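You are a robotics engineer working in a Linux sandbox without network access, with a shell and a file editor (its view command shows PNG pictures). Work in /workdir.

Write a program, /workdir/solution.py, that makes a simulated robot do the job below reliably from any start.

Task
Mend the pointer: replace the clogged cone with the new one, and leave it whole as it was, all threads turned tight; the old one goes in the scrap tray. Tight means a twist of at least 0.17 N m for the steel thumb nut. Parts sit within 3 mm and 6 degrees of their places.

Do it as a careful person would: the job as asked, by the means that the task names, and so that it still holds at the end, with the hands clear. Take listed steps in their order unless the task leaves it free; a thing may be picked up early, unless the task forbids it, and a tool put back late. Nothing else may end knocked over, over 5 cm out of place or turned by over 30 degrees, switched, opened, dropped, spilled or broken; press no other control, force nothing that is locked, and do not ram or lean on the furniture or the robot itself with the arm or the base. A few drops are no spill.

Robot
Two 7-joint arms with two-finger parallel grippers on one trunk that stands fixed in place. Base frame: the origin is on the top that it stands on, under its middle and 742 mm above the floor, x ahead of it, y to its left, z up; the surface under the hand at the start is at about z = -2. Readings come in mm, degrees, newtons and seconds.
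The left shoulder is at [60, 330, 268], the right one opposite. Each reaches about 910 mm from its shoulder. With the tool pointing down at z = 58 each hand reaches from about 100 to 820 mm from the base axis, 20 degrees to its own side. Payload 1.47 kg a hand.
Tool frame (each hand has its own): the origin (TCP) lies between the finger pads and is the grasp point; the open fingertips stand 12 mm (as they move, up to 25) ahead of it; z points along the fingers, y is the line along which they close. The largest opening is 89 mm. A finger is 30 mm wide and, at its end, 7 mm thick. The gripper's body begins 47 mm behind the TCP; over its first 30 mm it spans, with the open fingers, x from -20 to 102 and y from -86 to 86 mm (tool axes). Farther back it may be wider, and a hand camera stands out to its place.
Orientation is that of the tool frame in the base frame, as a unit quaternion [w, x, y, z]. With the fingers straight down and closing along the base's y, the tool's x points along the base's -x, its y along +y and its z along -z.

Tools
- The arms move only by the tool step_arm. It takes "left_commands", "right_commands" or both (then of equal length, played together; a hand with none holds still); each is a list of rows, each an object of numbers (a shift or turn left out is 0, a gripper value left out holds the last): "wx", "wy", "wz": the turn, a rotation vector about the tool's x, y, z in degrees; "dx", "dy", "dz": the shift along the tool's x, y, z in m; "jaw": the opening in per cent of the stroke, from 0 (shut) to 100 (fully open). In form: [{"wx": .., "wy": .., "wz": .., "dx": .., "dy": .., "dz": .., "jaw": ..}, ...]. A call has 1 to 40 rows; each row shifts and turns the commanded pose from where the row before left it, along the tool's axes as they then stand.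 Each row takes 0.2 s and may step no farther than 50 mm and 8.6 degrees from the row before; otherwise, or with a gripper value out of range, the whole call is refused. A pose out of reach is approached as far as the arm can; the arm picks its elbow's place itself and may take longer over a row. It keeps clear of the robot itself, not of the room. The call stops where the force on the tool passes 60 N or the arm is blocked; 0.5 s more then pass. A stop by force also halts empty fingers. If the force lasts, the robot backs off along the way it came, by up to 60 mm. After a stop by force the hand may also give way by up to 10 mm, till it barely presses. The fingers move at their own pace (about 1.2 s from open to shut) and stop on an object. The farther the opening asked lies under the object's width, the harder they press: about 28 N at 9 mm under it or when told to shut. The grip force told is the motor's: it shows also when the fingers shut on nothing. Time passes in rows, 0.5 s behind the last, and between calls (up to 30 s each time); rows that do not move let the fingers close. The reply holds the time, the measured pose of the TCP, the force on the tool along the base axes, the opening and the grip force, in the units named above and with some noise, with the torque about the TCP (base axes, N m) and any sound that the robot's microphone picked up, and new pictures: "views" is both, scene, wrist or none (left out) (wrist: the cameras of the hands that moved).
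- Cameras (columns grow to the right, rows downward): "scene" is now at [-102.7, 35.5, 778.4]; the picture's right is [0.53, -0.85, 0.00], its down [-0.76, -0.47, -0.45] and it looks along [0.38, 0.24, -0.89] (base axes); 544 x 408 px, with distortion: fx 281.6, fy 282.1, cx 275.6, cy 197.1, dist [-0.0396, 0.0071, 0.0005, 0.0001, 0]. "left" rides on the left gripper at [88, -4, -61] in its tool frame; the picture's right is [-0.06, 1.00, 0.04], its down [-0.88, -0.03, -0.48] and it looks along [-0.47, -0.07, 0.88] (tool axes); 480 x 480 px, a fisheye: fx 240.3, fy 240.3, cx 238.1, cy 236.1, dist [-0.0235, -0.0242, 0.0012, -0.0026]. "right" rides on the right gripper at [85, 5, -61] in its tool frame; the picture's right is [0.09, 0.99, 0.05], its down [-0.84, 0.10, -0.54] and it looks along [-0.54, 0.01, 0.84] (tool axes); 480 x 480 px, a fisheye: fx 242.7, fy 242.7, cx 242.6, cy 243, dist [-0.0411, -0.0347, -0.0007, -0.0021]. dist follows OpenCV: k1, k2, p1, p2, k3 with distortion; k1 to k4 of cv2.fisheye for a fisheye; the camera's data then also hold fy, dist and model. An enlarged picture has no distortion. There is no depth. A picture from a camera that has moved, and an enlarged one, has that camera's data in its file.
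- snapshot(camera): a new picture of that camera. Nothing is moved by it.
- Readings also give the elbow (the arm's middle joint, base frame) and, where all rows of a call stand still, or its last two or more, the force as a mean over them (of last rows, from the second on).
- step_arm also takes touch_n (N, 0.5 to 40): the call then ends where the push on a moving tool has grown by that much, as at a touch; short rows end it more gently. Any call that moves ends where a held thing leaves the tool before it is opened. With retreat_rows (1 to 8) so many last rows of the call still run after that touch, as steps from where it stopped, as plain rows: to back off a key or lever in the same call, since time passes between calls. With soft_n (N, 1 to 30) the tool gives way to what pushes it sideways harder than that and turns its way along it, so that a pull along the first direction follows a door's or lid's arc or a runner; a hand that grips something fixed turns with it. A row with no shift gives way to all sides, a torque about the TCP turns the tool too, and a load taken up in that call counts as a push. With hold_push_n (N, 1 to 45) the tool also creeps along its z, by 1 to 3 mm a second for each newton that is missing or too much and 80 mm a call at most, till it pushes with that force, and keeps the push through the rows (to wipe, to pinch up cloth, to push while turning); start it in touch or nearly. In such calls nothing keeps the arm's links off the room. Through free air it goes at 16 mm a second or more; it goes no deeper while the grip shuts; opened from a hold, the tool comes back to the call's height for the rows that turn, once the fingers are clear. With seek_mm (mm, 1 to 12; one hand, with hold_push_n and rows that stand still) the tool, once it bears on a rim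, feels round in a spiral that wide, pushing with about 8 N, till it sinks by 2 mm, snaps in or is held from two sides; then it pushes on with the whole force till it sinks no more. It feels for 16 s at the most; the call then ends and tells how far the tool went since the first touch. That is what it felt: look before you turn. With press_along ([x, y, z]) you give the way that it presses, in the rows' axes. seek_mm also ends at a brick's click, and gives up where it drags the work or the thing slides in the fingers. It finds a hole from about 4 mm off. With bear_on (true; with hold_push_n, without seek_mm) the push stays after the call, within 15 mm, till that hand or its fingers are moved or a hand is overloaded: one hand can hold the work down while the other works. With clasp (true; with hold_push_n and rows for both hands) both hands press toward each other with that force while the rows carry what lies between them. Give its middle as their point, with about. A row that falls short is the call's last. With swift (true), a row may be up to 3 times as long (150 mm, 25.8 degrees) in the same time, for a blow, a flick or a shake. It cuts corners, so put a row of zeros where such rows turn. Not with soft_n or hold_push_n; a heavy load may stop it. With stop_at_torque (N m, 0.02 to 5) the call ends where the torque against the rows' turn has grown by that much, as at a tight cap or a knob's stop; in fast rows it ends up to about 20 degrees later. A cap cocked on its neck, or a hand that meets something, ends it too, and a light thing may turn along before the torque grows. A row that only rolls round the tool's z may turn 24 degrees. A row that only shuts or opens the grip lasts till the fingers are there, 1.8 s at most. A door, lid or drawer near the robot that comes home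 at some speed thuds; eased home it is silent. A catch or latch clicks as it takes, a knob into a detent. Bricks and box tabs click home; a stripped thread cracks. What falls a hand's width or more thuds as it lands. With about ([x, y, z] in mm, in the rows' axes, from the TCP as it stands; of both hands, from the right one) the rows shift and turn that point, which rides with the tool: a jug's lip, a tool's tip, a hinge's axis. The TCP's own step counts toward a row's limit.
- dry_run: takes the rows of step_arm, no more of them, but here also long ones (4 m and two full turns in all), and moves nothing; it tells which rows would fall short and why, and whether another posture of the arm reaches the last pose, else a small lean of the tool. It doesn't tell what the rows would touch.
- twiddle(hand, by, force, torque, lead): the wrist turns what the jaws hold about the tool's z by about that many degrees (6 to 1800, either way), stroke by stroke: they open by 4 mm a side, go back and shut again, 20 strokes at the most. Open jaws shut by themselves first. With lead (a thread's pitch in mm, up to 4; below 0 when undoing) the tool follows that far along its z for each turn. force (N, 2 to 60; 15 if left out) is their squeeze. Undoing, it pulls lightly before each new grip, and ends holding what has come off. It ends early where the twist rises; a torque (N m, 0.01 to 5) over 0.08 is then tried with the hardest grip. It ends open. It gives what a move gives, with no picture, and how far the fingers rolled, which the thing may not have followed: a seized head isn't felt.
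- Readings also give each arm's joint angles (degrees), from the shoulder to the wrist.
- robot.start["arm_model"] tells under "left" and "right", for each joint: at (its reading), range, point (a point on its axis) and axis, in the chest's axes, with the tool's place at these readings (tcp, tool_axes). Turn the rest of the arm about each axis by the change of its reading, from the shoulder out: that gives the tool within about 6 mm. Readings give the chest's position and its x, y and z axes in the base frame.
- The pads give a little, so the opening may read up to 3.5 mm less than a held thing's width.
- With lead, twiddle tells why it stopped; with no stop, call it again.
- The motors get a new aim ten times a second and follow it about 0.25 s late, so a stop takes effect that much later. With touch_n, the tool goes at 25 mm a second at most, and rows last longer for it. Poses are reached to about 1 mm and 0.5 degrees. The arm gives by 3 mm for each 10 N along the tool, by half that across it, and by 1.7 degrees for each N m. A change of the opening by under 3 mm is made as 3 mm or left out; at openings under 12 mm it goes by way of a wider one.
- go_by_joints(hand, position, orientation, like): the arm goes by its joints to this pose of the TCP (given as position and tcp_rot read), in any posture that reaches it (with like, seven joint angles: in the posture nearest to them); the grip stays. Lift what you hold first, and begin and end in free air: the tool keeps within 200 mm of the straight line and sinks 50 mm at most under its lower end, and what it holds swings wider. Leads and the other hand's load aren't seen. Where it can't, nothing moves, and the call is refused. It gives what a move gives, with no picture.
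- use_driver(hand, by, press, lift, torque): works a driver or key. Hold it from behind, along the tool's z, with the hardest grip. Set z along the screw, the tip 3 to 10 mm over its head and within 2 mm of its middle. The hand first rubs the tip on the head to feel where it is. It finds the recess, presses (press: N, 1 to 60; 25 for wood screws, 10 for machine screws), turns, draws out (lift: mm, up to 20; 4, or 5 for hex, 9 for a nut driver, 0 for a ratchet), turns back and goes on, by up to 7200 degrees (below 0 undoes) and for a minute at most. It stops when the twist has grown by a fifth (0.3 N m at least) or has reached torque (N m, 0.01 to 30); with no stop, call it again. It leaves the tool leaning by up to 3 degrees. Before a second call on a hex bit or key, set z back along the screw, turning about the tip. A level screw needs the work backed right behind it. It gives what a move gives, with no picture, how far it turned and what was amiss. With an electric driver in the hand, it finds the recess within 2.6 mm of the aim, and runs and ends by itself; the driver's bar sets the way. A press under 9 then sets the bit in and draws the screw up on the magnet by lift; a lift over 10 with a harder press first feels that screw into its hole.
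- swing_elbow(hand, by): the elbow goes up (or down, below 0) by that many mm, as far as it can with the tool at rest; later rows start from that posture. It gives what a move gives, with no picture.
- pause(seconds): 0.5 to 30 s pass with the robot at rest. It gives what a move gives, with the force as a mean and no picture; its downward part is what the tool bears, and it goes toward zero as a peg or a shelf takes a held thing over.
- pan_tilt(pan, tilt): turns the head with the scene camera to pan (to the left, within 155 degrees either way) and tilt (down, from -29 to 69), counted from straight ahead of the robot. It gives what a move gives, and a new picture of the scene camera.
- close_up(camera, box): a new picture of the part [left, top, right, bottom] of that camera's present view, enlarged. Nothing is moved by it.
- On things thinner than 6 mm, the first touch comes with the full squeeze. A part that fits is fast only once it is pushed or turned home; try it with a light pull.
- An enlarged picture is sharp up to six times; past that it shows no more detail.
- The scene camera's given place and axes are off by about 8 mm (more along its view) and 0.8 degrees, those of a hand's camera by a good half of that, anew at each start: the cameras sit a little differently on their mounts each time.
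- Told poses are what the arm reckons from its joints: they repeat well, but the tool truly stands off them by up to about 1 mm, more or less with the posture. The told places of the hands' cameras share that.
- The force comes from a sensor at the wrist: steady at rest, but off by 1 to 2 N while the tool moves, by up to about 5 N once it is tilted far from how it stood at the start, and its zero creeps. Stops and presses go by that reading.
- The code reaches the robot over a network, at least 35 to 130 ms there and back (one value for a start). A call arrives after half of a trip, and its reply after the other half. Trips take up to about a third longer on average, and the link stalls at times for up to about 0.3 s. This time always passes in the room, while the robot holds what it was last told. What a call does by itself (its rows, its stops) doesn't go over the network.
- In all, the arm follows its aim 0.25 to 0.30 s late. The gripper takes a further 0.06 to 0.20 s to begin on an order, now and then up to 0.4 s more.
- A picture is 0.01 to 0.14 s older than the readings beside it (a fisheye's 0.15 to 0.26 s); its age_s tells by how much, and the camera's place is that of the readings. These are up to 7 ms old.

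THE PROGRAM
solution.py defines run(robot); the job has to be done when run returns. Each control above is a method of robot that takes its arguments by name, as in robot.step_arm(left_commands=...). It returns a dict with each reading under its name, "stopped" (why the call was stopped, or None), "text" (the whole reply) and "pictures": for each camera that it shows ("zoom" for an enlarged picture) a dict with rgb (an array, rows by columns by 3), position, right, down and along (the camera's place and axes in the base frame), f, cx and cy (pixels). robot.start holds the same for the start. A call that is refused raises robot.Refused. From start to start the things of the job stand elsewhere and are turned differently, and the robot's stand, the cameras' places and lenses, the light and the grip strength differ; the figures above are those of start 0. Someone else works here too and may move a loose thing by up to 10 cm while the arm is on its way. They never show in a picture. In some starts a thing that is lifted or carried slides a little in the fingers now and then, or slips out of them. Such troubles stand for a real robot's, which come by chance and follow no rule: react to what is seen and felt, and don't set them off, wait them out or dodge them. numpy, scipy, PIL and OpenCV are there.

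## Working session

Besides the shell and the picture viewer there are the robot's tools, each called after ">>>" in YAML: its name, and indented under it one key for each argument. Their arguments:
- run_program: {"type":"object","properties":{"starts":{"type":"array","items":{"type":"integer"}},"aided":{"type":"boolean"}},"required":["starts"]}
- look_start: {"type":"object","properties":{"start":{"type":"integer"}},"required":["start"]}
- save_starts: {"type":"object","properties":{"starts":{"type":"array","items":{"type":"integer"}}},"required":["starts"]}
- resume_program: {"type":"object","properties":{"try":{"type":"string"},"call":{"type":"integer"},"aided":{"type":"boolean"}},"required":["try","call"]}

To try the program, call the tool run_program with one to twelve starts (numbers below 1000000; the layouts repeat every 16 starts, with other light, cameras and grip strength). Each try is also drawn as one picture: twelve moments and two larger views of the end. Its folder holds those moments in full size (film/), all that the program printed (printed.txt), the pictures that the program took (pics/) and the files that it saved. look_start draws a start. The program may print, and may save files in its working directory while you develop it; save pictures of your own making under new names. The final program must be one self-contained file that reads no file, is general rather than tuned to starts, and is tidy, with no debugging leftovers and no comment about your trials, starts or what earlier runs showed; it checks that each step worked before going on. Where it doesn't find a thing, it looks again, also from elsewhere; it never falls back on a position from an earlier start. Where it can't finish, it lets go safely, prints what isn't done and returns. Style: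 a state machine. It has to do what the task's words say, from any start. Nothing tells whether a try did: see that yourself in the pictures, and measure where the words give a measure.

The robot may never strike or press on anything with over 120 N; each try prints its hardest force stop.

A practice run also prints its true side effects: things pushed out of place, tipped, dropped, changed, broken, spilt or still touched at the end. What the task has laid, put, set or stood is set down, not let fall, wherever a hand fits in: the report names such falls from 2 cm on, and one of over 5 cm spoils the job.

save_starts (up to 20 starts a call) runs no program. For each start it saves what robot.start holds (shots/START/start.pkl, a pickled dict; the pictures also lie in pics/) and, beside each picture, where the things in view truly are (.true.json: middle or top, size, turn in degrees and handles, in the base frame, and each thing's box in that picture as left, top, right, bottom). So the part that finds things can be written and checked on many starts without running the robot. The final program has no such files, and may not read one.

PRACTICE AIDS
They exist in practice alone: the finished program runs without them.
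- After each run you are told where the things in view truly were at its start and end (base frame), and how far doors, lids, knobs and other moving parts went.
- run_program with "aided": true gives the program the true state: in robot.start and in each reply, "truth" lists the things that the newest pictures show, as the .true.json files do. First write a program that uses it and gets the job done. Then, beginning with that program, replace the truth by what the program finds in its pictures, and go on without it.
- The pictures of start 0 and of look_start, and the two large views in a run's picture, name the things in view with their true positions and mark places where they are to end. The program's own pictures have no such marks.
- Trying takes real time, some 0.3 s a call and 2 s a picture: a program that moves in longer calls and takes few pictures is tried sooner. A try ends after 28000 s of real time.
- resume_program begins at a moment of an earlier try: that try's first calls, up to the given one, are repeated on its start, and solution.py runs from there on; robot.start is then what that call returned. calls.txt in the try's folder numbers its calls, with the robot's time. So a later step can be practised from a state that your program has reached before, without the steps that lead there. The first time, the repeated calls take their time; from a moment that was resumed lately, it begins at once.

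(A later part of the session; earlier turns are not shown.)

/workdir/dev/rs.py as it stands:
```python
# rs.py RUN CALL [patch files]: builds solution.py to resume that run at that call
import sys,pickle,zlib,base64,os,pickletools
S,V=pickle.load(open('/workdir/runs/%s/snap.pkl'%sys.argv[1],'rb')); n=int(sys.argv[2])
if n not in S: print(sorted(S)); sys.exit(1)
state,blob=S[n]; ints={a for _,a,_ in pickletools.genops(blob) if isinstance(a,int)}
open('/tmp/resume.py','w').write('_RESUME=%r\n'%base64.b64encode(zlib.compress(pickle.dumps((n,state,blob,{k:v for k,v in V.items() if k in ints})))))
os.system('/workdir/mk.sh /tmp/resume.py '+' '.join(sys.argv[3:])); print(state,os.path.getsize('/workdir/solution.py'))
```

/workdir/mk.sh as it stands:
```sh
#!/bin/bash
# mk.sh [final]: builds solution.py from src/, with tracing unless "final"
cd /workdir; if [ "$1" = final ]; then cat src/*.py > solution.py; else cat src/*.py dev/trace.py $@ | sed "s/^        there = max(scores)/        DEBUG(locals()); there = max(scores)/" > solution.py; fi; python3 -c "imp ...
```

```bash
cd /workdir && cat src/a_geometry.py src/b_arm.py; cat dev/drop.py
```

```text
"""Mends the pointer: the new cone takes the place of the clogged one, which goes in the scrap tray.

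The pointer is a base with a spindle that carries a cone, a clamp collar and a thumb nut, all under a
hood that snaps on. The left hand does the work and finds everything with its camera; the right hand
holds the base down while the hood is pulled and the nut is turned. The state machine is Job, at the
end of the file. Units are mm, degrees and newtons, in the base frame unless stated otherwise.
"""

from collections import Counter
from contextlib import suppress
from enum import Enum
from functools import cached_property
from itertools import product

import cv2
import numpy as np
from scipy import ndimage
from scipy.spatial.transform import Rotation

UP = np.array([0.0, 0.0, 1.0])


class Trouble(Exception):
    """A step did not work; the message tells what was seen or felt."""


class OutOfReach(Trouble):
    """An arm has come to the end of a joint."""


FAULTS = Trouble, LookupError, ValueError, cv2.error      # also from pictures that make no sense


# ---------------------------------------------------------------- geometry

def wrap(angle):
    return (angle + 180) % 360 - 180


def heading(angle):
    """Level unit vector(s) at an azimuth in degrees."""
    a = np.radians(angle)
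    return np.stack([np.cos(a), np.sin(a), 0 * a], -1)


def azimuth(v):
    return np.degrees(np.arctan2(v[..., 1], v[..., 0]))


def apart(p, q):
    """Level distance of points."""
    return np.linalg.norm(np.subtract(p, q)[..., :2], axis=-1)


def disc(radius, step):
    """Level shifts that fill a disc."""
    line = step * np.arange(-(radius // step), radius // step + 1)
    shifts = np.stack(np.meshgrid(line, line, 0.0), -1).reshape(-1, 3)
    return shifts[apart(shifts, 0) <= radius]


def at_height(p, z):
    return np.array([p[0], p[1], z], float)


def turned(degrees):
    return Rotation.from_rotvec(degrees, degrees=True).as_matrix()


def downward(yaw):
    """Tool axes with the fingers down and the camera looking toward the azimuth yaw."""
    return np.stack([-heading(yaw), heading(yaw + 90), -UP], 1)


def leaning(toward, dip):
    """Tool axes with the fingers dipping toward an azimuth and the camera to their left."""
    z = heading(toward) * np.cos(np.radians(dip)) - UP * np.sin(np.radians(dip))
    x = heading(toward + 90)
    return np.stack([x, np.cross(z, x), z], 1)


def tip_lead(opening):
    """How far the fingertips stand ahead of the TCP; they swing on 55 mm links."""
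    return np.sqrt(55 ** 2 - (opening / 2 - 8.9) ** 2) - 30.0


def hand_points(opening):
    """Points on the outside of a hand, in its tool frame; the first eight are on the fingertips."""
    half = opening / 2
    quarter = [(15, half + 7, tip_lead(opening)), (0, half + 7, tip_lead(opening)),
               (15, half + 22, -5), (15, half + 45, -26), (24, 52, -50), (37, 52, -90),
               (45, 45, -200)]
    side = [(-55, 30, -87), (50, 5, -52), (75, 15, -55), (92, 5, -58), (110, 15, -65)]
    return np.array([(a * x, b * y, z) for x, y, z in quarter for a in (1, -1) for b in (1, -1)]
                    + [(x, b * y, z) for x, y, z in side for b in (1, -1)])


# ---------------------------------------------------------------- arms

class Posture(Enum):
    """Joint angles of the working arm. With its wrist turned over it reaches close to its foot."""

    PLAIN = (45, -35, 0, 130, 0, 82, 90)
    CLOSE_LEFT = (55, -27, -8, 126, 174, -82, -85)
    CLOSE_RIGHT = (-59, 36, 136, 123, 155, -85, -50)

    def margin(self, reach, bearing):
        """Above zero where the tool can work in this posture."""
        if self is Posture.PLAIN:
            return reach - 245
        swing = np.interp(reach, (150, 180, 230, 290, 450), (30, 70, 100, 118, 155))
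        if self is Posture.CLOSE_LEFT:
            return np.minimum(bearing - swing + 155, 480 - reach)
        return np.min([swing - 60 - bearing, 480 - reach, reach - 185], axis=0)

    def sprawl(self, reach, bearing):
        """How far to the left of the arm's foot its elbow may get."""
        along, aside = {Posture.PLAIN: (reach / 2 - 210, 150), Posture.CLOSE_LEFT: (reach - 220, 230),
                        Posture.CLOSE_RIGHT: (reach - 195, 290)}[self]
        return along * heading(bearing)[..., 1] + aside * heading(bearing)[..., 0]


class Arm:
    """One arm: keeps its readings and its commanded pose, and turns poses into rows."""

    STROKE = 89.0
    REACHES, ROLLS = (140, 155, 185, 250), (-145, -120, -50, -12)   # how far the hand can turn there

    def __init__(self, robot, side, readings):
        self.robot, self.side, self.readings = robot, side, readings
        shoulder = robot.start["arm_model"][side]["point"][0]
        self.foot = at_height(np.add(shoulder, robot.start["chest position"]), 0)
        self.resync()

    def read(self, name):
        return np.array(self.readings[f"{self.side}_{name}"], float)

    @property
    def position(self):
        return self.read("position")

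    @property
    def axes(self):
        return Rotation.from_quat(np.roll(self.read("tcp_rot"), -1)).as_matrix()

    @property
    def pose(self):
        return self.position, self.axes

    @property
    def width(self):
        return float(self.read("width"))

    @property
    def force(self):
        return self.read("contact_force")

    @property
    def yaw(self):
        return azimuth(self.aim_axes[:, 1]) - 90

    @property
    def posture(self):
        joints = self.read("joint angles")
        if abs(joints[4]) < 90:
            return Posture.PLAIN
        return Posture.CLOSE_RIGHT if joints[2] > 20 else Posture.CLOSE_LEFT

    def heard(self, sound):
        return any(line.startswith("heard") and sound in line
                   for line in self.readings["text"].splitlines())

    def polar(self, p):
        return apart(p, self.foot), azimuth(p - self.foot)

    def rolls(self, reach):
        """The least and the greatest roll at a reach."""
        least = -348 if self.posture is Posture.PLAIN else -185
        return least, np.interp(reach, self.REACHES, self.ROLLS)

    def roll(self, p=None, yaw=None):
        """Yaw counted from the outward direction, in (-360, 0), a span the wrist can sweep."""
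        if p is None:
            p, yaw = self.aim, self.yaw
        return (yaw - self.polar(p)[1]) % 360 - 360

    def resync(self):
        self.aim, self.aim_axes = self.position, self.axes

    def call(self, tool, **arguments):
        try:
            reply = getattr(self.robot, tool)(**arguments)
        except self.robot.Refused as refusal:
            raise Trouble(f"{tool} was refused: {refusal}") from None
        self.readings.update(reply)
        return reply

    def rows_to(self, p, axes=None, step=30.0, opening=None, most=8.2):
        """Rows for a straight move, of step mm and most degrees; the commanded pose goes along."""
        axes = self.aim_axes if axes is None else axes
        turn = Rotation.from_matrix(self.aim_axes.T @ axes).as_rotvec(degrees=True)
        shift = p - self.aim
        turn[np.abs(turn) < 1e-6] = 0
        if not turn[:2].any() and apart(shift, 0) < 1e-6 and abs(shift[2]) < 0.5:
            most = max(most, 23)
        count = int(np.ceil(max(np.linalg.norm(shift) / step, np.linalg.norm(turn) / most, 1)))
        rows = []
        for i in range(count):
            local = (self.aim_axes @ turned(turn * i / count)).T @ shift / 1000
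            values = np.r_[local, turn] / count
            rows.append(dict(zip(("dx", "dy", "dz", "wx", "wy", "wz"), values.tolist())))
        if opening is not None:
            rows[0].update(self.jaw_row(opening))
        self.aim, self.aim_axes = np.array(p, float), axes
        return rows

    def jaw_row(self, opening):
        return {"jaw": float(np.clip(100 * opening / self.STROKE, 0, 100))}

    def play(self, rows, **options):
        """Runs rows; returns why they were stopped, or None. Falling short is trouble."""
        for first in range(0, len(rows), 40):
            reply = self.call("step_arm", **{f"{self.side}_commands": rows[first:first + 40]},
                              **options)
            short = "out of reach" in reply["text"]
            if short or reply["stopped"]:
                self.resync()
            if reply["stopped"]:
                return reply["stopped"]
            if short:
                raise OutOfReach(f"the {self.side} hand cannot reach its aim")
        return None

    def play_freely(self, rows):
        stop = self.play(rows)
        if stop:
            raise Trouble(f"the {self.side} hand was stopped: {stop}")

    def move(self, p, axes=None, step=30.0, opening=None):
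        self.play_freely(self.rows_to(p, axes, step, opening) + [{}])

    def home_in(self, p):
        """Moves to a point, then edges down while making up for the arm's own sideways error."""
        self.move(p, step=6)
        for _ in range(3):
            if apart(p, self.position) > 0.3:
                self.move(self.aim + at_height(0.8 * (p - self.position), -0.4))

    def feel_to(self, p, step=2.0, force=4.0):
        """Moves until something is touched; tells whether it was. The aim stays on the line."""
        way, axes = p - self.aim, self.aim_axes
        if not self.play(self.rows_to(p, step=step), touch_n=force):
            return False
        self.aim, self.aim_axes = p + way * (way @ (self.position - p)) / (way @ way), axes
        return True

    def set_jaws(self, opening):
        self.play([self.jaw_row(opening), {}])

    def press(self, force, tare, until=lambda: False):
        """Builds up a downward push (below 0, a pull) free of side force; tells if it got there."""
        for _ in range(8 + int(abs(force) / 4)):
            miss = self.force - tare - force * UP
            if until() or np.abs(miss).max() < 2.5:
                return True
            if self.play(self.rows_to(self.aim + np.clip(miss * (0.15, 0.15, 0.3), -2, 2))):
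                return until()
        return False

    def path(self, p, yaw, step=30.0):
        """Poses that take the downward tool to a place and yaw: straight, but round the arm's foot."""
        start, roll = self.aim, self.roll()
        twist = self.roll(p, yaw) - roll
        nearest = min(self.polar(start)[0], self.polar(p)[0], 250)
        swing = wrap(self.polar(p)[1] - self.polar(start)[1])
        count = int(np.ceil(max(np.linalg.norm(p - start) / step, abs(swing + twist) / 7, 1)))
        poses = []
        for share in np.arange(1, count) / count:
            point = start + share * (p - start)
            reach, bearing = self.polar(point)
            reach = max(reach, nearest, np.interp(roll + share * twist, self.ROLLS, self.REACHES))
            poses.append((self.foot + reach * heading(bearing) + point[2] * UP,
                          downward(bearing + roll + share * twist)))
        return poses + [(p, downward(yaw))]

    def reaches(self, poses):
        """Tells, without moving, whether the tool can go through the poses."""
        aim = self.aim, self.aim_axes
        rows = [row for pose in poses for row in self.rows_to(*pose, np.inf, most=180)]
        self.aim, self.aim_axes = aim
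        return "fall short" not in self.call("dry_run", **{f"{self.side}_commands": rows})["text"]

    def glide(self, rows):
        """Runs rows through free air; then trims the commanded pose, which drifts over many rows."""
        self.play_freely(rows + [{}])
        turn = Rotation.from_matrix(self.aim_axes.T @ self.axes).as_rotvec(degrees=True)
        self.aim = self.aim + 0.35 * (self.position - self.aim)
        self.aim_axes = self.aim_axes @ turned(0.35 * turn)

    def sweep(self, p, yaw, opening=None):
        self.glide([row for pose in self.path(p, yaw) for row in self.rows_to(*pose, 45, opening)])

    def take_posture(self, p, axes, joints):
        turn = np.roll(Rotation.from_matrix(axes).as_quat(), 1)
        reply = self.call("go_by_joints", hand=self.side, position=p.tolist(),
                          orientation=turn.tolist(), like=[float(j) for j in joints])
        self.aim, self.aim_axes = p, axes
        if reply["stopped"]:
            self.resync()
            raise Trouble(f"the {self.side} arm was stopped: {reply['stopped']}")

# injects drops at random rows while an upright part is carried
import random
_play0=Arm.play; _DR={'left':3,'next':None}
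def _play(self,rows,**o):
    job=_J['job']; b=job.bench
    if self.side=='left' and b.grip and _DR['left'] and not _DR.get('busy') and b.load.tilt<8 and not job.holder.bearing:
        if _DR['next'] is None: _DR.setdefault('rng',random.Random(str(self.robot.start['pictures']['left']['position'])+SALT)); _DR['next']=_DR['rng'].randrange(3,150)
        k=_DR['next']
        if k<len(rows):
            _DR.update(busy=1,next=None,left=_DR['left']-1)
            _play0(self,rows[:k]+[{}],**o); self.resync(); _log('INJECT drop',b.grip.shape.name,b.load.bottom,'from base %.0f'%apart(b.load.bottom,job.pointer.place))
            self.play([self.jaw_row(job.gripped+4),{},{}]); self.set_jaws(job.gripped-12); _DR['busy']=0; raise Trouble('dropped')
        _DR['next']-=len(rows)
    return _play0(self,rows,**o)
Arm.play=_play; SALT='b'
```

```bash
cd /workdir && python3 dev/rs.py 061_start168 68
```

```text
1958 solution.py
plan 2288679
```

>>> resume_program:
  try: "061_start168"
  call: 68
  aided: true

```text
start 168: the program ran to its end; ended at 1017 s after 514 calls; force stops 1, the hardest at 60 N; side effects: pressed on wally- with the arm or base; picture: runs/062_start168/film.png
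truly, at the start (base frame, mm): new cone middle [165.0, 199.0, 7.0], turned -40.0 degrees; pointer hood middle [260.0, 39.0, 56.0], turned -106.0 degrees; scrap tray top [214.0, -116.0, -4.0], turned -118.0 degrees; leaflet middle [504.0, -16.0, 131.0], turned -93.0 degrees; tone block middle [293.0, -208.0, 3.0], turned -81.0 degrees; tone block middle [393.0, -336.0, 3.0], turned 21.0 degrees; pointer base middle [260.0, 39.0, 34.0], turned -106.0 degrees; scrap tray middle [214.0, -116.0, 6.0], turned -118.0 degrees; tone block middle [218.0, -241.0, 3.0], turned -122.0 degrees
truly, at the end (base frame, mm): new cone middle [262.0, 42.0, 35.0], turned -51.0 degrees; clamp collar middle [261.0, 41.0, 57.0], turned -119.0 degrees; steel thumb nut middle [262.0, 42.0, 71.0], turned 78.0 degrees; pointer hood middle [262.0, 42.0, 56.0], turned -104.0 degrees; clogged cone middle [215.0, -119.0, 11.0], turned -121.0 degrees; scrap tray top [214.0, -116.0, -4.0], turned -118.0 degrees; scrap tray middle [214.0, -116.0, 6.0], turned -118.0 degrees; pointer base middle [262.0, 42.0, 34.0], turned -106.0 degrees; tone block middle [293.0, -208.0, 3.0], turned -81.0 degrees; tone block middle [218.0, -241.0, 3.0], turned -122.0 degrees; leaflet middle [504.0, -16.0, 131.0], turned -93.0 degrees; tone block middle [393.0, -336.0, 3.0], turned 21.0 degrees; tone block middle [307.0, -446.0, 3.0], turned 155.0 degrees; tone scale frame middle [200.0, -459.0, -1.0], turned -103.0 degrees
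PICK_UP: the left hand was stopped: stopped in row 21 (left hand): the arm was blocked (forearm on something outside); the commanded pose is now the measured one
PICK_UP: the left hand was stopped: stopped in row 5 (left hand): the arm was blocked (forearm on something outside); the commanded pose is now the measured one
STAND_UP: the left hand was stopped: stopped in row 24 (left hand): the held thing left the tool; the commanded pose is now the measured one
UNDO_NUT: the left hand was stopped: stopped in row 16 (right hand): the force on the tool passed its limit at 60 N (the readings are from after the stop); the commanded pose is now the measured one
FETCH: the nut is no longer under the hand
FETCH: the nut is not seen at its place
The nut is tightened with 0.31 N m.
The pointer is mended, and the clogged cone is in the scrap tray.
```

```bash
cd /workdir && cat dev/l; cat dev/trace.py; J=1 dev/l 062_start168 . 200 170
```

```text
#!/bin/bash
# l RUN FROM_REGEX N [width] [exclude]: prints N log lines from the first match
awk -v p="$2" '$0~p{f=1} f' /workdir/runs/$1/log.txt | grep -vE "${5:-HOLD}" | head -$3 | sed -E "${J:+#}"'s/ J \[[^]]*\]//'| sed -E 's/ +/ /g; s#[a-z_/]*/([a-z_]+/[a-z_]+) #\1 #' | cut -c1-${4:-140}


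# ======== development tracing (not part of the final program)
import pickle, sys, traceback
np.set_printoptions(precision=2,suppress=True,linewidth=200)
_D=[]; _J={}; _T={}
def _log(*a): print(*a,file=open('log.txt','a'))
def _who():
    f=sys._getframe(2); n=[]
    while f and f.f_code.co_name!='run':
        if f.f_code.co_name[0] not in '_<' and f.f_code.co_name not in('play','play_freely','call'): n.append(f.f_code.co_name)
        f=f.f_back
    return '/'.join(n[::-1])
_call0=Arm.call; _N=[0]
def _call(self,tool,**a):
    _N[0]+=1
    r=_call0(self,tool,**a); tt=r.get('truth'); tt=tt.get('things',tt) if isinstance(tt,dict) else tt; _J['truth']=tt
    if tool not in('snapshot','close_up','dry_run'):
        extra=[l for l in r['text'].split('\n') if l.startswith('heard') or 'out of reach' in l]
        _log(_N[0],'t%.0f'%r['t'],self.side[0],_who(),self.position,'y%.1f'%(azimuth(self.axes[:,1])-90),'F',self.force,'T%.2f'%self.read('torque')[2],'w%.1f'%self.width,'J',np.r_[self.read('joint angles'),self.read('elbow')[1]].astype(int),'TOUCH' if 'changed by as much' in (r['stopped'] or '') else (r['stopped'] or '')[:150],*extra)
        h=_J['job'].holder
        if h.bearing and self.side=='left': _log('      HOLD',h.arm.position,'F',h.arm.force,'Jr',h.arm.read('joint angles').astype(int))
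    for t in tt or []:
        if 'centre' in t and 'tone' not in t['name']:
            k=(t['centre'],t['yaw'],t['tilt'])
            if _T.get(t['name'])!=k: _log('      TRUE',t['name'],*k,t['foot_top_z']); _T[t['name']]=k
    return r
Arm.call=_call
_view0=Eye.view
def _view(self,picture,load):
    v=_view0(self,picture,load)
    v.rec=dict(n=_N[0],tag=_who(),cam='left',pic={**picture,'rgb':cv2.imencode('.png',picture['rgb'])[1]},p=self.arm.position,R=self.arm.axes,w=self.arm.width,truth=_J.get('truth'),mount=self.mount.copy(),clear=cv2.imencode('.png',v.clear)[1],fits=[],z=_J['job'].bench.z,size=_J['job'].bench.size)
    _D.append(v.rec); return v
Eye.view=_view
_fit0=fit
def fit(body,views,*a,**k):
    b=_fit0(body,views,*a,**k)
    _J.get('quiet') or _log('   ',_N[0],'fit',_who().split('/')[-1],b.shape.name,b.place,'d',b.place-body.place,'size %.3f tilt %.1f sup %.2f'%(b.size,np.degrees(np.arccos(min(1,b.axes[2,2]))),b.support),'agree %.2f'%_J.get('agree',0))
    for v in views: v.rec['fits'].append(dict(name=b.shape.name,profile=getattr(b.shape,'profile',None),creases=getattr(b.shape,'creases',None),place=b.place.copy(),size=b.size,axes=b.axes,support=b.support))
    return b
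_ag0=agreement
def agreement(*a):
    s=_ag0(*a); _J['agree']=s.max(); return s
def DEBUG(l):
    b=l['body']; o=sorted(zip(l['scores'],l['bodies']),key=lambda x:-x[0]); alt=next(((s,x) for s,x in o if x.axes[:,2]@b.axes[:,2]<0.8),(0,b))
    _J['dbg']='score %.2f sup %.2f pres %.2f red %d tilt %.0f alt %.2f/%.0f'%(max(l['scores']),b.support,presence(b,l['views'],b.place[None])[0],l['red'],b.tilt,alt[0],alt[1].tilt)
    for v in l['views']: v.rec.update(part=[k for k,x in _SH.items() if x is l['part']][0],spot=l['spot'],level=v.level,clear=cv2.imencode('.png',v.clear)[1])
_ex0=Bench.examine
def _ex(self,part,spot):
    _J['quiet']=1; ok=_ex0(self,part,spot); _J['quiet']=0; b=self.bodies.get(part)
    _log('    examine',part.name,spot,*((b.middle,'toward %.0f'%(azimuth(b.axes[:,2]))) if ok else ['NO']),_J['dbg']); return ok
Bench.examine=_ex
_rec0=Bench.recognise
def _rec(self,thing,*a):
    ok=_rec0(self,thing,*a); _log('    recognise',thing.name,ok,self.bodies[thing].place if ok else ''); return ok
Bench.recognise=_rec
import io, zlib, base64
_SH={k:globals()[k] for k in 'BASE OLD NEW COLLAR NUT HOOD TRAY'.split()}
_SNAP={}; _RESUME=None
def _dump(job,state):
    class P(pickle.Pickler):
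        def persistent_id(s,o):
            if o is job.hand.robot: return 'robot'
            if o is job.hand.readings: return 'readings'
            for k,v in _SH.items():
                if o is v: return k
            if isinstance(o,type) and globals().get(o.__name__) is o: return ('cls',o.__name__)
            if isinstance(o,State): return ('state',o.name)
            if isinstance(o,View):
                if not hasattr(o,'png'): o.png=cv2.imencode('.png',o.picture['rgb'])[1].tobytes()
                _V[id(o)]=(o,{**o.picture,'rgb':o.png},o.tool,cv2.imencode('.png',o.clear)[1])
                return ('view',id(o),o.eye,o.axes)
            if isinstance(o,Table): return ('table',o.views,o.z)
    f=io.BytesIO(); P(f).dump(job); _SNAP[_N[0]]=(state,f.getvalue())
_V={}
def _undump(robot,blob,views):
    readings=dict(robot.start)
    class U(pickle.Unpickler):
        def persistent_load(s,k):
            if k=='robot': return robot
            if k=='readings': return readings
            if isinstance(k,str): return _SH[k]
            if k[0]=='cls': return globals()[k[1]]
            if k[0]=='state': return State[k[1]]
            if k[0]=='table': return Table(k[1],k[2])
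            pic,tool,clear=views[k[1]]
            v=View({**pic,'rgb':cv2.imdecode(np.frombuffer(pic['rgb'],np.uint8),1)},tool); v.clear=cv2.imdecode(clear,0); v.eye,v.axes=k[2:]; v.rec={'fits':[]}; return v
    return U(io.BytesIO(blob)).load()
def _wrap_state(name):
    f=getattr(Job,name)
    def g(self):
        if _J.get('jump'): return State[_J.pop('jump').upper()]
        if name in('plan','recover'): _dump(self,name)
        _log('==',name,_N[0])
        try: return f(self)
        except Trouble as t: _log('!! TROUBLE',t); raise
        except Exception as t: _log('!! TROUBLE BUG',traceback.format_exc()); print('BUG'); raise
    g.__code__=g.__code__.replace(co_name='_g'); setattr(Job,name,g)
def run(robot):
    for s in State:
        if hasattr(Job,s.name.lower()): _wrap_state(s.name.lower())
    if _RESUME:
        n,state,blob,views=pickle.loads(zlib.decompress(base64.b64decode(_RESUME)))
        job=_undump(robot,blob,views); _N[0]=n; _J['jump']=state; job.troubles.clear(); _patch(job)
    else: job=Job(robot)
    _J['job']=job
    try: job.run()
    except Exception: _log(traceback.format_exc()); print("CRASH",traceback.format_exc()[-100:])
    _log('END mount',job.eye.mount,'z %.2f size %.3f'%(job.bench.z,job.bench.size))
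    pickle.dump(_D,open('data.pkl','wb')); pickle.dump((_SNAP,{k:v[1:] for k,v in _V.items()}),open('snap.pkl','wb'))
def _patch(job): pass
== plan 68
== find 68
69 t103 l sweep/glide [261. 38.2 147.9] y-138.5 F [0. 0.1 0.1] T-0.01 w88.9 J [ 21 -18 34 147 13 49 86 322] 
 TRUE new cone [163.0, 199.0, 7.0] -39.0 0 [-8.0, 22.0]
 TRUE pointer hood [243.0, 246.0, 18.0] -160.0 90 [-18.0, 54.0]
 TRUE pointer base [260.0, 40.0, 34.0] -106.0 0 [-8.0, 77.0]
 TRUE scrap tray [214.0, -116.0, 6.0] -118.0 0 [-8.0, 20.0]
 TRUE leaflet [504.0, -16.0, 131.0] -93.0 0 [-8.0, 270.0]
 TRUE clamp collar [260.0, 40.0, 57.0] -106.0 0 [50.0, 64.0]
 TRUE steel thumb nut [260.0, 40.0, 71.0] -106.0 0 [63.0, 78.0]
 TRUE clogged cone [260.0, 40.0, 35.0] -106.0 0 [20.0, 50.0]
72 t105 l sweep/glide [242.4 97.6 147.5] y-121.8 F [0. 0.1 0. ] T-0.01 w70.0 J [ 21 -32 30 157 20 53 94 349] 
74 t108 l sweep/glide [242.3 97.4 147.9] y-202.1 F [0. 0. 0.] T-0.02 w70.0 J [ 36 -29 15 157 9 51 22 379] 
 examine hood [266.22 66.13 112.55] NO score 0.82 sup 0.37 pres 0.00 red 0 tilt 0 alt 0.62/90
76 t111 l sweep/glide [201.3 65.2 335.1] y-151.8 F [-0.3 0. 0. ] T-0.02 w70.0 J [ 27 -39 23 130 14 86 73 379] 
78 t113 l sweep/glide [228.1 81. 334.6] y-145.9 F [-0.2 -0.1 0.2] T-0.01 w70.0 J [ 24 -38 21 130 13 86 74 370] 
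80 t115 l sweep/glide [338.3 217.9 335.3] y-111.9 F [-0.3 0.1 0. ] T-0.01 w70.0 J [ 7 -35 10 130 5 85 83 337] 
82 t117 l sweep/glide [353.5 393.2 335. ] y-78.0 F [0. 0. 0.2] T-0.02 w70.0 J [ -8 -35 -2 130 -1 84 91 314] 
84 t123 l sweep/glide [186.8 -52.8 187.2] y-141.7 F [0. 0. 0.2] T-0.02 w70.0 J [ 21 -14 47 134 13 56 99 308] 
85 t124 l sweep/glide [187.4 -51.8 147.4] y-141.7 F [0. 0.1 0.1] T-0.01 w70.0 J [ 20 -9 50 138 10 48 102 298] 
87 t128 l sweep/glide [187.7 -51.8 147.2] y-221.6 F [0.1 0. 0.1] T-0.01 w70.0 J [ 29 -8 41 138 7 48 24 301] 
 examine hood [200. -90. -7.41] NO score 0.75 sup 0.32 pres 1.00 red 0 tilt 90 alt 0.69/90
89 t132 l sweep/glide [254.4 95.7 147.5] y-120.3 F [0. 0. 0.1] T-0.02 w70.0 J [ 12 -33 37 155 24 54 90 326] 
91 t136 l sweep/glide [254.4 95.6 147.6] y-200.4 F [-0.2 0. -0.1] T-0.01 w70.0 J [ 28 -28 22 156 13 51 19 359] 
 examine hood [280. 65. -7.41] NO score 0.68 sup 0.30 pres 0.00 red 0 tilt 0 alt 0.55/90
93 t139 l sweep/glide [272.3 117.8 328.9] y-135.0 F [0. 0. 0.1] T-0.02 w70.0 J [ 10 -39 24 131 15 86 73 334] 
94 t141 l change_posture/take_posture [271.8 117.7 329.9] y-135.0 F [ 0. -0.1 0.1] T-0.01 w70.0 J [ 42 -35 1 131 1 83 88 414] 
95 t145 l change_posture/take_posture [222.4 167.2 330.3] y-134.9 F [ 0.1 -0.1 0. ] T-0.01 w70.0 J [ 64 -19 -13 119 175 -79 -82 380] 
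96 t148 l sweep/glide [272.4 251.3 187.7] y-90.3 F [-0.1 0. 0.1] T-0.01 w70.0 J [ 48 -16 -23 139 172 -55 -59 370] 
97 t149 l sweep/glide [272.5 250.8 147.7] y-90.4 F [ 0. -0.2 0.3] T-0.01 w70.0 J [ 48 -12 -24 142 173 -48 -61 355] 
99 t152 l sweep/glide [272.3 251.2 147.3] y-170.2 F [ 0.1 -0.2 0.1] T-0.01 w70.0 J [ 65 -14 -38 143 168 -48 -134 375] 
101 t155 l sweep/glide [271.6 238.3 148.1] y-133.6 F [0. 0. 0.1] T-0.02 w70.0 J [ 58 -12 -30 142 171 -48 -99 357] 
103 t158 l sweep/glide [271.2 238.9 147.5] y-53.4 F [-0.1 0.1 -0.1] T-0.01 w70.0 J [ 44 -11 -18 142 175 -48 -24 346] 
 examine hood [235. 265. -7.41] [241.89 251.64 18.72] toward -70 score 1.73 sup 0.83 pres 1.00 red 0 tilt 90 alt 1.49/90
== plan 104
== pick_up 104
105 t161 l sweep/glide [240.4 256.7 147.8] y-70.0 F [0.1 0. 0. ] T-0.01 w66.1 J [ 46 -18 -19 149 172 -48 -37 376] 
 TRUE prism head [-178.0, 295.0, 8.0] 126.0 0 [-8.0, 25.0]
106 t163 l pick_up/move [239.8 256.7 102.3] y-70.5 F [ 0. -0.3 0. ] T-0.02 w66.1 J [ 54 -23 -37 157 171 -34 -45 413] 
 107 fit look_at hood [229.22 286.84 18.72] d [-0.13 0.17 0. ] size 0.968 tilt 90.0 sup 0.95 agree 0.95
108 t164 l pick_up/move [240.4 256.8 93.1] y-70.5 F [ 0.1 -0.4 -0.1] T-0.02 w66.1 J [ 55 -22 -39 158 171 -32 -46 409] 
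109 t168 l pick_up/feel_to [240.2 256.7 33.1] y-70.5 F [ 0.2 -0.4 -0.1] T-0.02 w66.1 J [ 87 -18 -67 161 154 -19 -27 407] 
110 t169 l shut_on/set_jaws [240.2 256.7 33.1] y-70.5 F [-0.1 -0.5 0.1] T-0.01 w50.8 J [ 87 -18 -67 161 154 -19 -27 407] 
111 t171 l pick_up/move [240.3 256.4 57.8] y-70.5 F [-0.1 -0.2 -0.5] T-0.02 w50.8 J [ 78 -23 -56 161 154 -26 -26 428] 
 TRUE pointer hood [244.0, 246.0, 42.0] -160.0 90 [6.0, 78.0]
112 t172 l pick_up/move [240.3 256.4 68.2] y-70.5 F [ 0. 0. -0.3] T-0.02 w50.8 J [ 87 -12 -57 154 161 -33 -24 366] 
 TRUE pointer hood [243.0, 249.0, 50.0] -177.0 102 [6.0, 94.0]
== plan 112
== stand_up 112
113 t175 l carry/glide [336.1 299.5 79.8] y-106.1 F [-0.1 -0.1 -0.4] T-0.01 w50.8 J [115 -28 -94 140 138 -45 -53 434] 
 TRUE pointer hood [333.0, 292.0, 62.0] 147.0 102 [18.0, 106.0]
114 t176 l rise/move [335.7 299.3 83.1] y-106.1 F [ 0. -0.2 -0.4] T-0.02 w50.8 J [115 -28 -93 140 139 -46 -53 435] 
 TRUE pointer hood [333.0, 292.0, 65.0] 147.0 102 [21.0, 109.0]
115 t177 l stand_up/move [335.8 299.2 83.3] y-106.5 F [ 0.1 -0.2 -0.5] T-0.03 w50.8 J [106 -40 -91 137 140 -48 -63 497] 
 TRUE pointer hood [332.0, 288.0, 68.0] 164.0 90 [31.0, 104.0]
116 t178 l set_down/move [336.5 304.5 82.9] y-106.5 F [ 0. -0.1 -0.6] T-0.02 w50.8 J [105 -40 -92 137 140 -49 -64 501] 
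 TRUE pointer hood [332.0, 293.0, 67.0] 164.0 90 [31.0, 104.0]
117 t181 l set_down/feel_to [336.4 304.8 40. ] y-106.5 F [ 0. -0.4 -0.6] T-0.02 w50.8 J [ 112 -41 -101 138 135 -42 -61 496] 
 TRUE pointer hood [332.0, 294.0, 24.0] 164.0 90 [-12.0, 60.0]
118 t183 l set_down/feel_to [336.8 304.6 33.6] y-106.5 F [0. 0. 0.2] T-0.02 w50.8 J [ 113 -41 -102 139 134 -41 -61 494] TOUCH
 TRUE pointer hood [333.0, 293.0, 18.0] 164.0 90 [-18.0, 54.0]
119 t184 l let_go/set_jaws [336.8 304.6 33.5] y-106.5 F [ 0. -0.1 -0.2] T-0.01 w64.4 J [ 113 -41 -102 139 134 -41 -61 494] 
== recover 119
120 t185 l recover [336.8 304.6 33.5] y-106.5 F [ 0. -0.1 -0.1] T-0.02 w64.4 J [ 113 -41 -102 139 134 -41 -61 494] 
121 t186 l recover/set_jaws [336.8 304.6 33.5] y-106.5 F [ 0.1 -0.1 -0.1] T-0.02 w70.3 J [ 113 -41 -102 139 134 -41 -61 494] 
122 t189 l rise/move [336.9 304.9 147.5] y-106.5 F [ 0.1 -0.2 0. ] T-0.03 w70.3 J [ 98 -40 -80 133 146 -58 -67 504] 
123 t190 l recover/move [336.6 304.4 147.7] y-106.5 F [-0.1 0. 0.2] T-0.02 w70.3 J [100 -29 -76 136 144 -56 -59 452] 
== plan 123
== find 123
124 t192 l sweep/glide [295.4 304. 147.5] y-76.5 F [0. 0. 0.1] T-0.01 w70.3 J [ 82 -24 -60 143 152 -53 -34 434] 
126 t195 l sweep/glide [295.4 304.3 147.6] y-156.5 F [ 0. -0.1 0. ] T-0.01 w70.3 J [ 99 -46 -65 146 133 -65 -90 518] 
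128 t198 l sweep/glide [296. 303.1 147.5] y-116.2 F [0. 0.1 0.2] T-0.01 w70.3 J [ 91 -34 -64 144 143 -58 -62 475] 
130 t201 l sweep/glide [295.7 303.5 147. ] y-36.3 F [-0.1 -0.1 0.1] T-0.01 w70.3 J [ 70 -16 -53 141 162 -50 -6 397] 
 examine hood [335.16 299.47 -7.41] [335.52 299.32 18.72] toward -106 score 1.79 sup 0.86 pres 1.00 red 0 tilt 90 alt 1.48/90
== plan 131
== pick_up 131
132 t206 l sweep/glide [222.4 167. 330.7] y-135.3 F [-0.1 -0.1 -0.1] T-0.01 w70.3 J [106 -29 -39 120 162 -83 -61 423] 
133 t208 l change_posture/take_posture [222.4 167.3 330.3] y-134.8 F [-0.1 -0.1 0. ] T-0.01 w70.3 J [ 64 -19 -14 119 175 -79 -82 381] 
134 t212 l change_posture/take_posture [272. 117.7 329.7] y-135.0 F [-0.2 -0.1 0. ] T-0.01 w70.3 J [ 42 -35 2 131 1 83 88 413] 
135 t218 l sweep/glide [327.3 273.9 206.7] y-265.0 F [-0.1 -0.2 0.1] T0.00 w66.5 J [ 59 -52 -39 152 -31 75 -43 526] stopped in row 21 (left hand): the arm was blocked (fo
!! TROUBLE the left hand was stopped: stopped in row 21 (left hand): the arm was blocked (forearm on something outside); the commanded pose is now the measured one
== recover 135
136 t219 l recover [327.4 273.8 206.7] y-265.0 F [-0.1 -0.1 0.1] T-0.01 w66.5 J [ 59 -52 -40 152 -31 75 -43 526] 
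137 t220 l recover/set_jaws [327.4 273.8 206.7] y-265.0 F [-0.1 -0.1 0.1] T-0.01 w72.4 J [ 59 -52 -40 152 -31 75 -43 526] 
138 t222 l recover/move [327.4 273.8 206.7] y-265.0 F [-0.1 -0.1 0.2] T-0.01 w72.4 J [ 59 -52 -40 152 -31 75 -43 526] 
== plan 138
== pick_up 138
139 t225 l sweep/glide [335.4 301.3 145.5] y73.9 F [-0.2 -0.1 0.2] T-0.01 w66.5 J [ 58 -50 -50 158 -41 66 -66 524] stopped in row 5 (left hand): the arm was blocked (fore
!! TROUBLE the left hand was stopped: stopped in row 5 (left hand): the arm was blocked (forearm on something outside); the commanded pose is now the measured one
== recover 139
140 t226 l recover [335.4 301.3 145.5] y73.9 F [-0.3 -0.2 0.1] T-0.01 w66.5 J [ 58 -50 -50 158 -41 66 -66 524] 
141 t227 l recover/set_jaws [335.4 301.3 145.5] y73.9 F [-0.1 -0.1 0.1] T-0.01 w72.4 J [ 58 -50 -50 158 -41 66 -66 524] 
142 t228 l rise/move [335.6 301.3 147.7] y73.9 F [0. 0. 0.1] T-0.01 w72.4 J [ 58 -50 -50 158 -40 66 -66 524] 
143 t229 l recover/move [335.5 301.4 147.6] y73.9 F [ 0. -0.1 0. ] T-0.01 w72.4 J [ 58 -50 -50 158 -40 66 -66 525] 
== plan 143
== pick_up 143
144 t230 l sweep/glide [335.6 299.4 147.3] y71.9 F [ 0. -0.2 -0.2] T-0.01 w66.5 J [ 58 -50 -50 158 -40 66 -67 527] 
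145 t232 l pick_up/move [335.7 298.5 102.9] y71.6 F [-0.2 0.2 0.5] T-0.01 w66.5 J [ 60 -38 -48 162 -50 57 -57 484] 
 146 fit look_at hood [345.33 335.25 18.72] d [0.36 0.22 0. ] size 0.968 tilt 90.0 sup 0.90 agree 0.92
147 t233 l pick_up/move [335. 298.7 92.8] y71.7 F [-0.2 0.3 0.3] T-0.01 w66.5 J [ 60 -36 -50 163 -51 54 -56 478] 
148 t236 l pick_up/feel_to [335.5 299.1 32.6] y71.7 F [-0.1 0.1 0.4] T-0.01 w66.5 J [ 66 -18 -62 165 -56 34 -52 413] 
149 t238 l shut_on/set_jaws [335.2 299.2 33.3] y71.7 F [0.1 0. 1. ] T0.00 w51.4 J [ 66 -19 -62 165 -56 34 -52 415] 
 TRUE pointer hood [333.0, 293.0, 18.0] 163.0 90 [-18.0, 54.0]
150 t240 l pick_up/move [335.6 299.5 58.8] y71.7 F [-0.3 0.1 -0.1] T-0.02 w51.4 J [ 62 -27 -56 164 -54 44 -54 449] 
 TRUE pointer hood [334.0, 293.0, 43.0] 163.0 90 [7.0, 79.0]
151 t241 l pick_up/move [336. 298.9 68.4] y71.6 F [-0.1 -0.1 -0.4] T-0.01 w51.4 J [ 62 -36 -64 163 -48 46 -67 492] 
 TRUE pointer hood [333.0, 290.0, 54.0] -180.0 78 [10.0, 99.0]
== plan 151
== stand_up 151
153 t246 l carry/glide [384.1 324. 80.4] y-152.0 F [ 0. -0.1 0. ] T-0.01 w40.2 J [ 43 -16 -45 156 -19 36 43 390] stopped in row 24 (left hand): the held thing left the to
 TRUE pointer hood [317.0, 319.0, 18.0] -81.0 90 [-15.0, 51.0]
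!! TROUBLE the left hand was stopped: stopped in row 24 (left hand): the held thing left the tool; the commanded pose is now the measured one
== recover 153
154 t247 l recover [384.1 324.1 80.4] y-152.0 F [-0.1 0. 0. ] T-0.01 w40.2 J [ 43 -16 -45 156 -19 36 43 390] 
 TRUE pointer hood [324.0, 273.0, 18.0] 99.0 90 [-18.0, 54.0]
155 t249 l recover/set_jaws [384.1 324.1 80.4] y-152.0 F [0. 0. 0.] T-0.01 w62.3 J [ 43 -16 -45 156 -19 36 43 390] 
 TRUE pointer hood [325.0, 271.0, 18.0] 99.0 90 [-18.0, 55.0]
156 t250 l rise/move [383.9 323.9 148. ] y-152.0 F [0. 0. 0.] T-0.02 w62.3 J [ 39 -28 -38 152 -21 52 46 420] 
157 t251 l recover/move [383.8 324. 147.7] y-152.0 F [-0.2 -0.1 0. ] T-0.02 w62.3 J [ 39 -27 -38 152 -21 52 46 419] 
== plan 157
== find 157
158 t255 l sweep/glide [346.7 326.3 147.7] y-70.8 F [-0.1 -0.1 0.2] T-0.01 w70.3 J [ 20 -32 -20 159 -13 52 121 389] 
160 t258 l sweep/glide [346.6 326.2 148.2] y-150.7 F [-0.2 -0.1 0.1] T-0.01 w70.3 J [ 36 -37 -36 158 -25 56 50 440] 
 examine hood [386.48 325.54 32.8 ] NO score 0.21 sup 0.14 pres 0.14 red 0 tilt 0 alt 0.17/90
162 t262 l sweep/glide [227.1 80.8 335. ] y-146.3 F [-0.1 -0.1 0.1] T-0.01 w70.3 J [ 53 -34 2 130 1 84 88 428] 
164 t264 l sweep/glide [338.2 218.5 334.5] y-111.9 F [-0.2 0. -0.1] T-0.01 w70.3 J [ 38 -35 -11 130 -6 84 97 419] 
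166 t265 l sweep/glide [354.6 274.2 334.8] y-100.6 F [-0.2 -0.2 0.1] T-0.01 w70.3 J [ 32 -36 -15 130 -8 85 100 413] 
168 t267 l sweep/glide [353.3 392.6 335.1] y-78.0 F [-0.1 -0.2 0.1] T-0.02 w70.3 J [ 22 -39 -23 130 -14 86 106 404] 
170 t272 l sweep/glide [271.6 117.6 330.4] y-135.0 F [ 0. -0.1 0.1] T-0.02 w70.3 J [ 48 -35 -2 131 -1 83 91 426] 
171 t273 l change_posture/take_posture [271.8 117.9 330.4] y-134.9 F [-0.1 -0.1 0. ] T-0.02 w70.3 J [ 46 -35 -1 131 0 83 90 421] 
172 t277 l change_posture/take_posture [222.2 167.4 329.6] y-135.1 F [-0.3 -0.3 -0.4] T-0.02 w70.0 J [ 65 -19 -14 119 174 -79 -82 382] 
173 t279 l sweep/glide [290.8 279.4 187.5] y-82.5 F [-0.2 -0.3 0. ] T-0.01 w70.3 J [ 46 -14 -28 137 171 -56 -59 369] 
174 t281 l sweep/glide [291. 278.3 147.5] y-82.5 F [ 0.1 -0.3 0.1] T-0.01 w70.3 J [ 46 -10 -29 141 172 -48 -60 356] 
176 t284 l sweep/glide [290.7 278.4 147.3] y-162.5 F [-0.1 -0.1 0. ] T-0.01 w70.3 J [ 62 -13 -43 141 168 -48 -134 373] 
178 t287 l sweep/glide [283.8 277.2 147.4] y-123.4 F [-0.2 -0.1 0.1] T-0.02 w70.3 J [ 53 -13 -34 142 170 -48 -97 367] 
180 t290 l sweep/glide [283.9 277.3 146.9] y-43.3 F [ 0. -0.2 0. ] T-0.02 w70.3 J [ 38 -11 -22 142 174 -48 -22 351] 
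 examine hood [330. 270. -7.41] [319.36 269.13 18.72] toward 9 score 1.78 sup 0.84 pres 1.00 red 0 tilt 90 alt 1.46/90
== plan 181
== pick_up 181
182 t295 l sweep/glide [223.1 166.6 329.4] y-135.0 F [-0.2 -0.1 -0.2] T-0.01 w70.3 J [ 65 -19 -14 119 175 -79 -82 381] 
183 t296 l change_posture/take_posture [222.1 167.8 330.1] y-135.0 F [-0.2 -0.2 -0.1] T-0.01 w70.3 J [ 65 -19 -14 119 175 -79 -82 383] 
184 t301 l change_posture/take_posture [272.4 118. 329.6] y-134.8 F [-0.2 -0.3 0.1] T-0.02 w70.3 J [ 42 -35 1 131 1 83 88 412] 
185 t303 l sweep/glide [319.2 269.4 187.8] y-170.0 F [-0.3 -0.3 -0.1] T-0.02 w66.5 J [ 38 -43 -23 157 -17 64 38 452] 
186 t304 l sweep/glide [319.6 269.3 147.9] y-170.0 F [-0.2 -0.2 -0.1] T0.00 w66.5 J [ 39 -39 -26 161 -20 56 39 444] 
187 t306 l pick_up/move [320.5 269.2 102.7] y-170.4 F [-0.2 -0.2 -0.3] T-0.02 w66.5 J [ 45 -23 -36 157 -11 54 29 406] 
 188 fit look_at hood [281.85 263.54 18.72] d [0.19 0.49 0. ] size 0.968 tilt 90.0 sup 0.92 agree 0.92
189 t307 l pick_up/move [319.3 269.3 92.4] y-170.4 F [-0.1 -0.2 -0.2] T-0.01 w66.5 J [ 45 -21 -36 157 -10 51 28 401] 
190 t311 l pick_up/feel_to [319.9 269.3 32.7] y-170.4 F [-0.3 -0.2 -0.2] T-0.01 w66.5 J [ 49 -7 -40 160 -1 36 20 352] 
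191 t312 l shut_on/set_jaws [320. 269.3 32.9] y-170.4 F [ 0.1 -0.2 0.3] T-0.01 w51.1 J [ 49 -7 -40 160 -1 36 20 352] 
 TRUE pointer hood [325.0, 270.0, 18.0] 100.0 90 [-19.0, 54.0]
192 t314 l pick_up/move [319.4 269.3 57.9] y-170.4 F [ 0. -0.2 -0.7] T-0.02 w51.1 J [ 48 -14 -40 159 -8 43 25 379] 
 TRUE pointer hood [324.0, 270.0, 43.0] 100.0 90 [7.0, 79.0]
193 t315 l pick_up/move [319.5 269.3 68.1] y-170.4 F [-0.1 -0.1 -0.6] T-0.01 w51.1 J [ 39 -24 -32 168 -23 35 39 405] 
 TRUE pointer hood [327.0, 270.0, 54.0] 84.0 78 [10.0, 99.0]
== plan 193
== stand_up 193
195 t321 l carry/glide [320.3 449.5 80.4] y-35.3 F [-0.2 -0.4 -0.7] T-0.02 w51.1 J [ -4 -21 -23 164 -14 36 130 346] 
 TRUE pointer hood [314.0, 454.0, 67.0] -141.0 78 [22.0, 112.0]
196 t322 l rise/move [320.6 449.4 82.7] y-35.4 F [-0.1 -0.3 -0.6] T-0.01 w51.1 J [ -4 -22 -23 164 -14 36 130 346] 
 TRUE pointer hood [314.0, 454.0, 69.0] -141.0 78 [24.0, 114.0]
197 t324 l stand_up/move [320.4 449.4 83. ] y-35.3 F [0.5 0.7 0.9] T0.13 w51.1 J [ 8 25 -6 125 -28 89 162 312] 
 TRUE pointer hood [308.0, 459.0, 85.0] -178.0 12 [34.0, 135.0]
198 t326 l set_down/move [331.9 442. 82.9] y-35.3 F [0.2 1. 0.7] T0.14 w51.1 J [ 8 26 -6 122 -27 91 162 308] 
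 TRUE pointer hood [319.0, 451.0, 85.0] -178.0 12 [34.0, 135.0]
199 t328 l set_down/feel_to [331.3 442. 43.7] y-35.3 F [0.3 0.9 0.9] T0.13 w51.1 J [ 8 32 -6 122 -27 86 164 306] 
 TRUE pointer hood [319.0, 451.0, 46.0] -178.0 12 [-5.0, 96.0]
200 t330 l set_down/feel_to [331. 441.9 38.3] y-35.3 F [0.4 0.7 1.8] T0.14 w51.1 J [ 8 33 -6 121 -27 85 164 304] TOUCH
 TRUE pointer hood [318.0, 451.0, 40.0] -178.0 12 [-10.0, 90.0]
201 t331 l let_go/set_jaws [330.9 441.9 38.3] y-35.3 F [0.2 0.9 1.2] T0.12 w65.1 J [ 8 33 -6 121 -27 85 164 304] 
 TRUE pointer hood [326.0, 445.0, 36.0] -179.0 0 [-8.0, 79.0]
== recover 201
202 t332 l recover [330.9 442. 38.3] y-35.3 F [0.4 0.7 1.3] T0.12 w65.1 J [ 8 33 -6 121 -27 85 164 304] 
203 t334 l recover/set_jaws [330.9 442. 38.2] y-35.3 F [0.2 0.7 1.3] T0.10 w71.0 J [ 8 33 -6 121 -27 85 164 305] 
204 t336 l rise/move [331.1 442.2 147.5] y-35.3 F [0.4 0.7 1.4] T0.12 w71.0 J [ 10 18 -7 123 -28 98 158 311] 
205 t338 l recover/move [331. 442.1 147. ] y-35.3 F [-0.2 -0.4 -0.3] T-0.01 w71.0 J [ 0 -31 -23 157 -15 52 134 352] 
== plan 205
== find 205
206 t339 l sweep/glide [283.4 433.3 147. ] y-45.1 F [-0.1 -0.4 -0.3] T-0.02 w71.0 J [ -2 -45 -23 165 -19 58 125 343] 
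208 t343 l sweep/glide [283.9 433.5 147.4] y-125.3 F [-0.2 -0.3 -0.2] T-0.01 w71.0 J [ 14 -52 -39 164 -33 65 57 414] 
 examine hood [319.83 449.89 -7.41] [325.28 445.07 29.8 ] toward 0 score 1.51 sup 0.58 pres 0.98 red 0 tilt 0 alt 0.44/90
== plan 209
== undo_nut 209
210 t347 l sweep/glide [259.2 38.6 146.9] y-155.9 F [-0.2 -0.2 -0.2] T-0.01 w71.0 J [ 63 -16 -7 147 -2 48 81 360] 
 211 fit look_at pointer [260.53 40.37 -7.41] d [ 0.22 -0.03 0. ] size 0.968 tilt 0.0 sup 0.77 agree 0.78
212 t349 r go/take_posture [198.2 -74. 210.4] y-28.3 F [ 0.1 -0.8 -0.4] T0.04 w0.0 J [ 39 -47 0 164 -140 -25 38 -442] 
214 t351 r apply/move [207.6 -7.5 153.9] y-48.1 F [ 0. -0.2 -0.2] T0.02 w0.0 J [ 15 -39 46 159 -117 -11 56 -335] 
215 t352 r apply/move [214.2 -0. 68.3] y-48.6 F [-0.3 -0.2 -0.1] T-0.01 w0.0 J [ 27 -9 42 160 -131 20 68 -302] 
216 t354 r apply/feel_to [223.1 6.4 38.1] y-48.6 F [-0.1 -0.2 -0.4] T0.01 w0.0 J [ 26 2 42 158 -135 29 69 -275] 
217 t356 r hold_base/apply [228.1 10.4 38.7] y-48.6 F [-0.1 -0.3 -0.4] T0.01 w0.0 J [ 26 3 41 157 -136 29 68 -274] 
218 t359 r apply/feel_to [227.8 10.2 33.1] y-48.6 F [-0.7 -0.3 0.5] T-0.01 w0.0 J [ 26 4 41 157 -136 31 68 -269] TOUCH
 TRUE clamp collar [260.0, 40.0, 56.0] -106.0 0 [49.0, 63.0]
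219 t363 r hold_base/apply [227.6 10. 32.5] y-48.5 F [-0.7 -8.4 33. ] T0.05 w0.0 J [ 27 5 42 158 -137 34 70 -268] 
220 t364 l sweep/glide [259.6 40.8 147.1] y-138.4 F [-0.3 -0.3 -0.4] T-0.01 w42.3 J [ 59 -16 -4 148 -1 48 98 360] 
 221 fit look_at pointer [260.3 40.4 -7.41] d [-0.22 0.03 0. ] size 0.968 tilt 0.0 sup 0.76 agree 0.78
222 t366 l straddle/move [259.9 40.3 123.5] y-138.5 F [-0.2 -0.3 -0.1] T0.00 w42.3 J [ 59 -13 -4 149 -1 43 97 346] 
 223 fit look_at pointer [260.45 39.76 -7.41] d [0.14 0.35 0. ] size 0.968 tilt 0.0 sup 0.72 agree 0.75
224 t367 l straddle/move [260.2 39.9 113.6] y-138.5 F [-0.2 -0.4 -0.3] T0.00 w42.3 J [ 59 -11 -4 150 -1 41 97 340] 
225 t368 l straddle/feel_to [260.1 39.3 93.2] y-138.5 F [-0.2 -0.4 -0.2] T-0.01 w42.3 J [ 59 -8 -4 151 0 37 97 326] 
226 t379 l undo_nut [260.1 40.1 94.4] y-93.5 F [-0.1 2.7 1. ] T-0.02 w23.4 J [ 55 -9 0 151 0 37 142 325] 
 TRUE clamp collar [260.0, 40.0, 57.0] -106.0 0 [50.0, 63.0]
```

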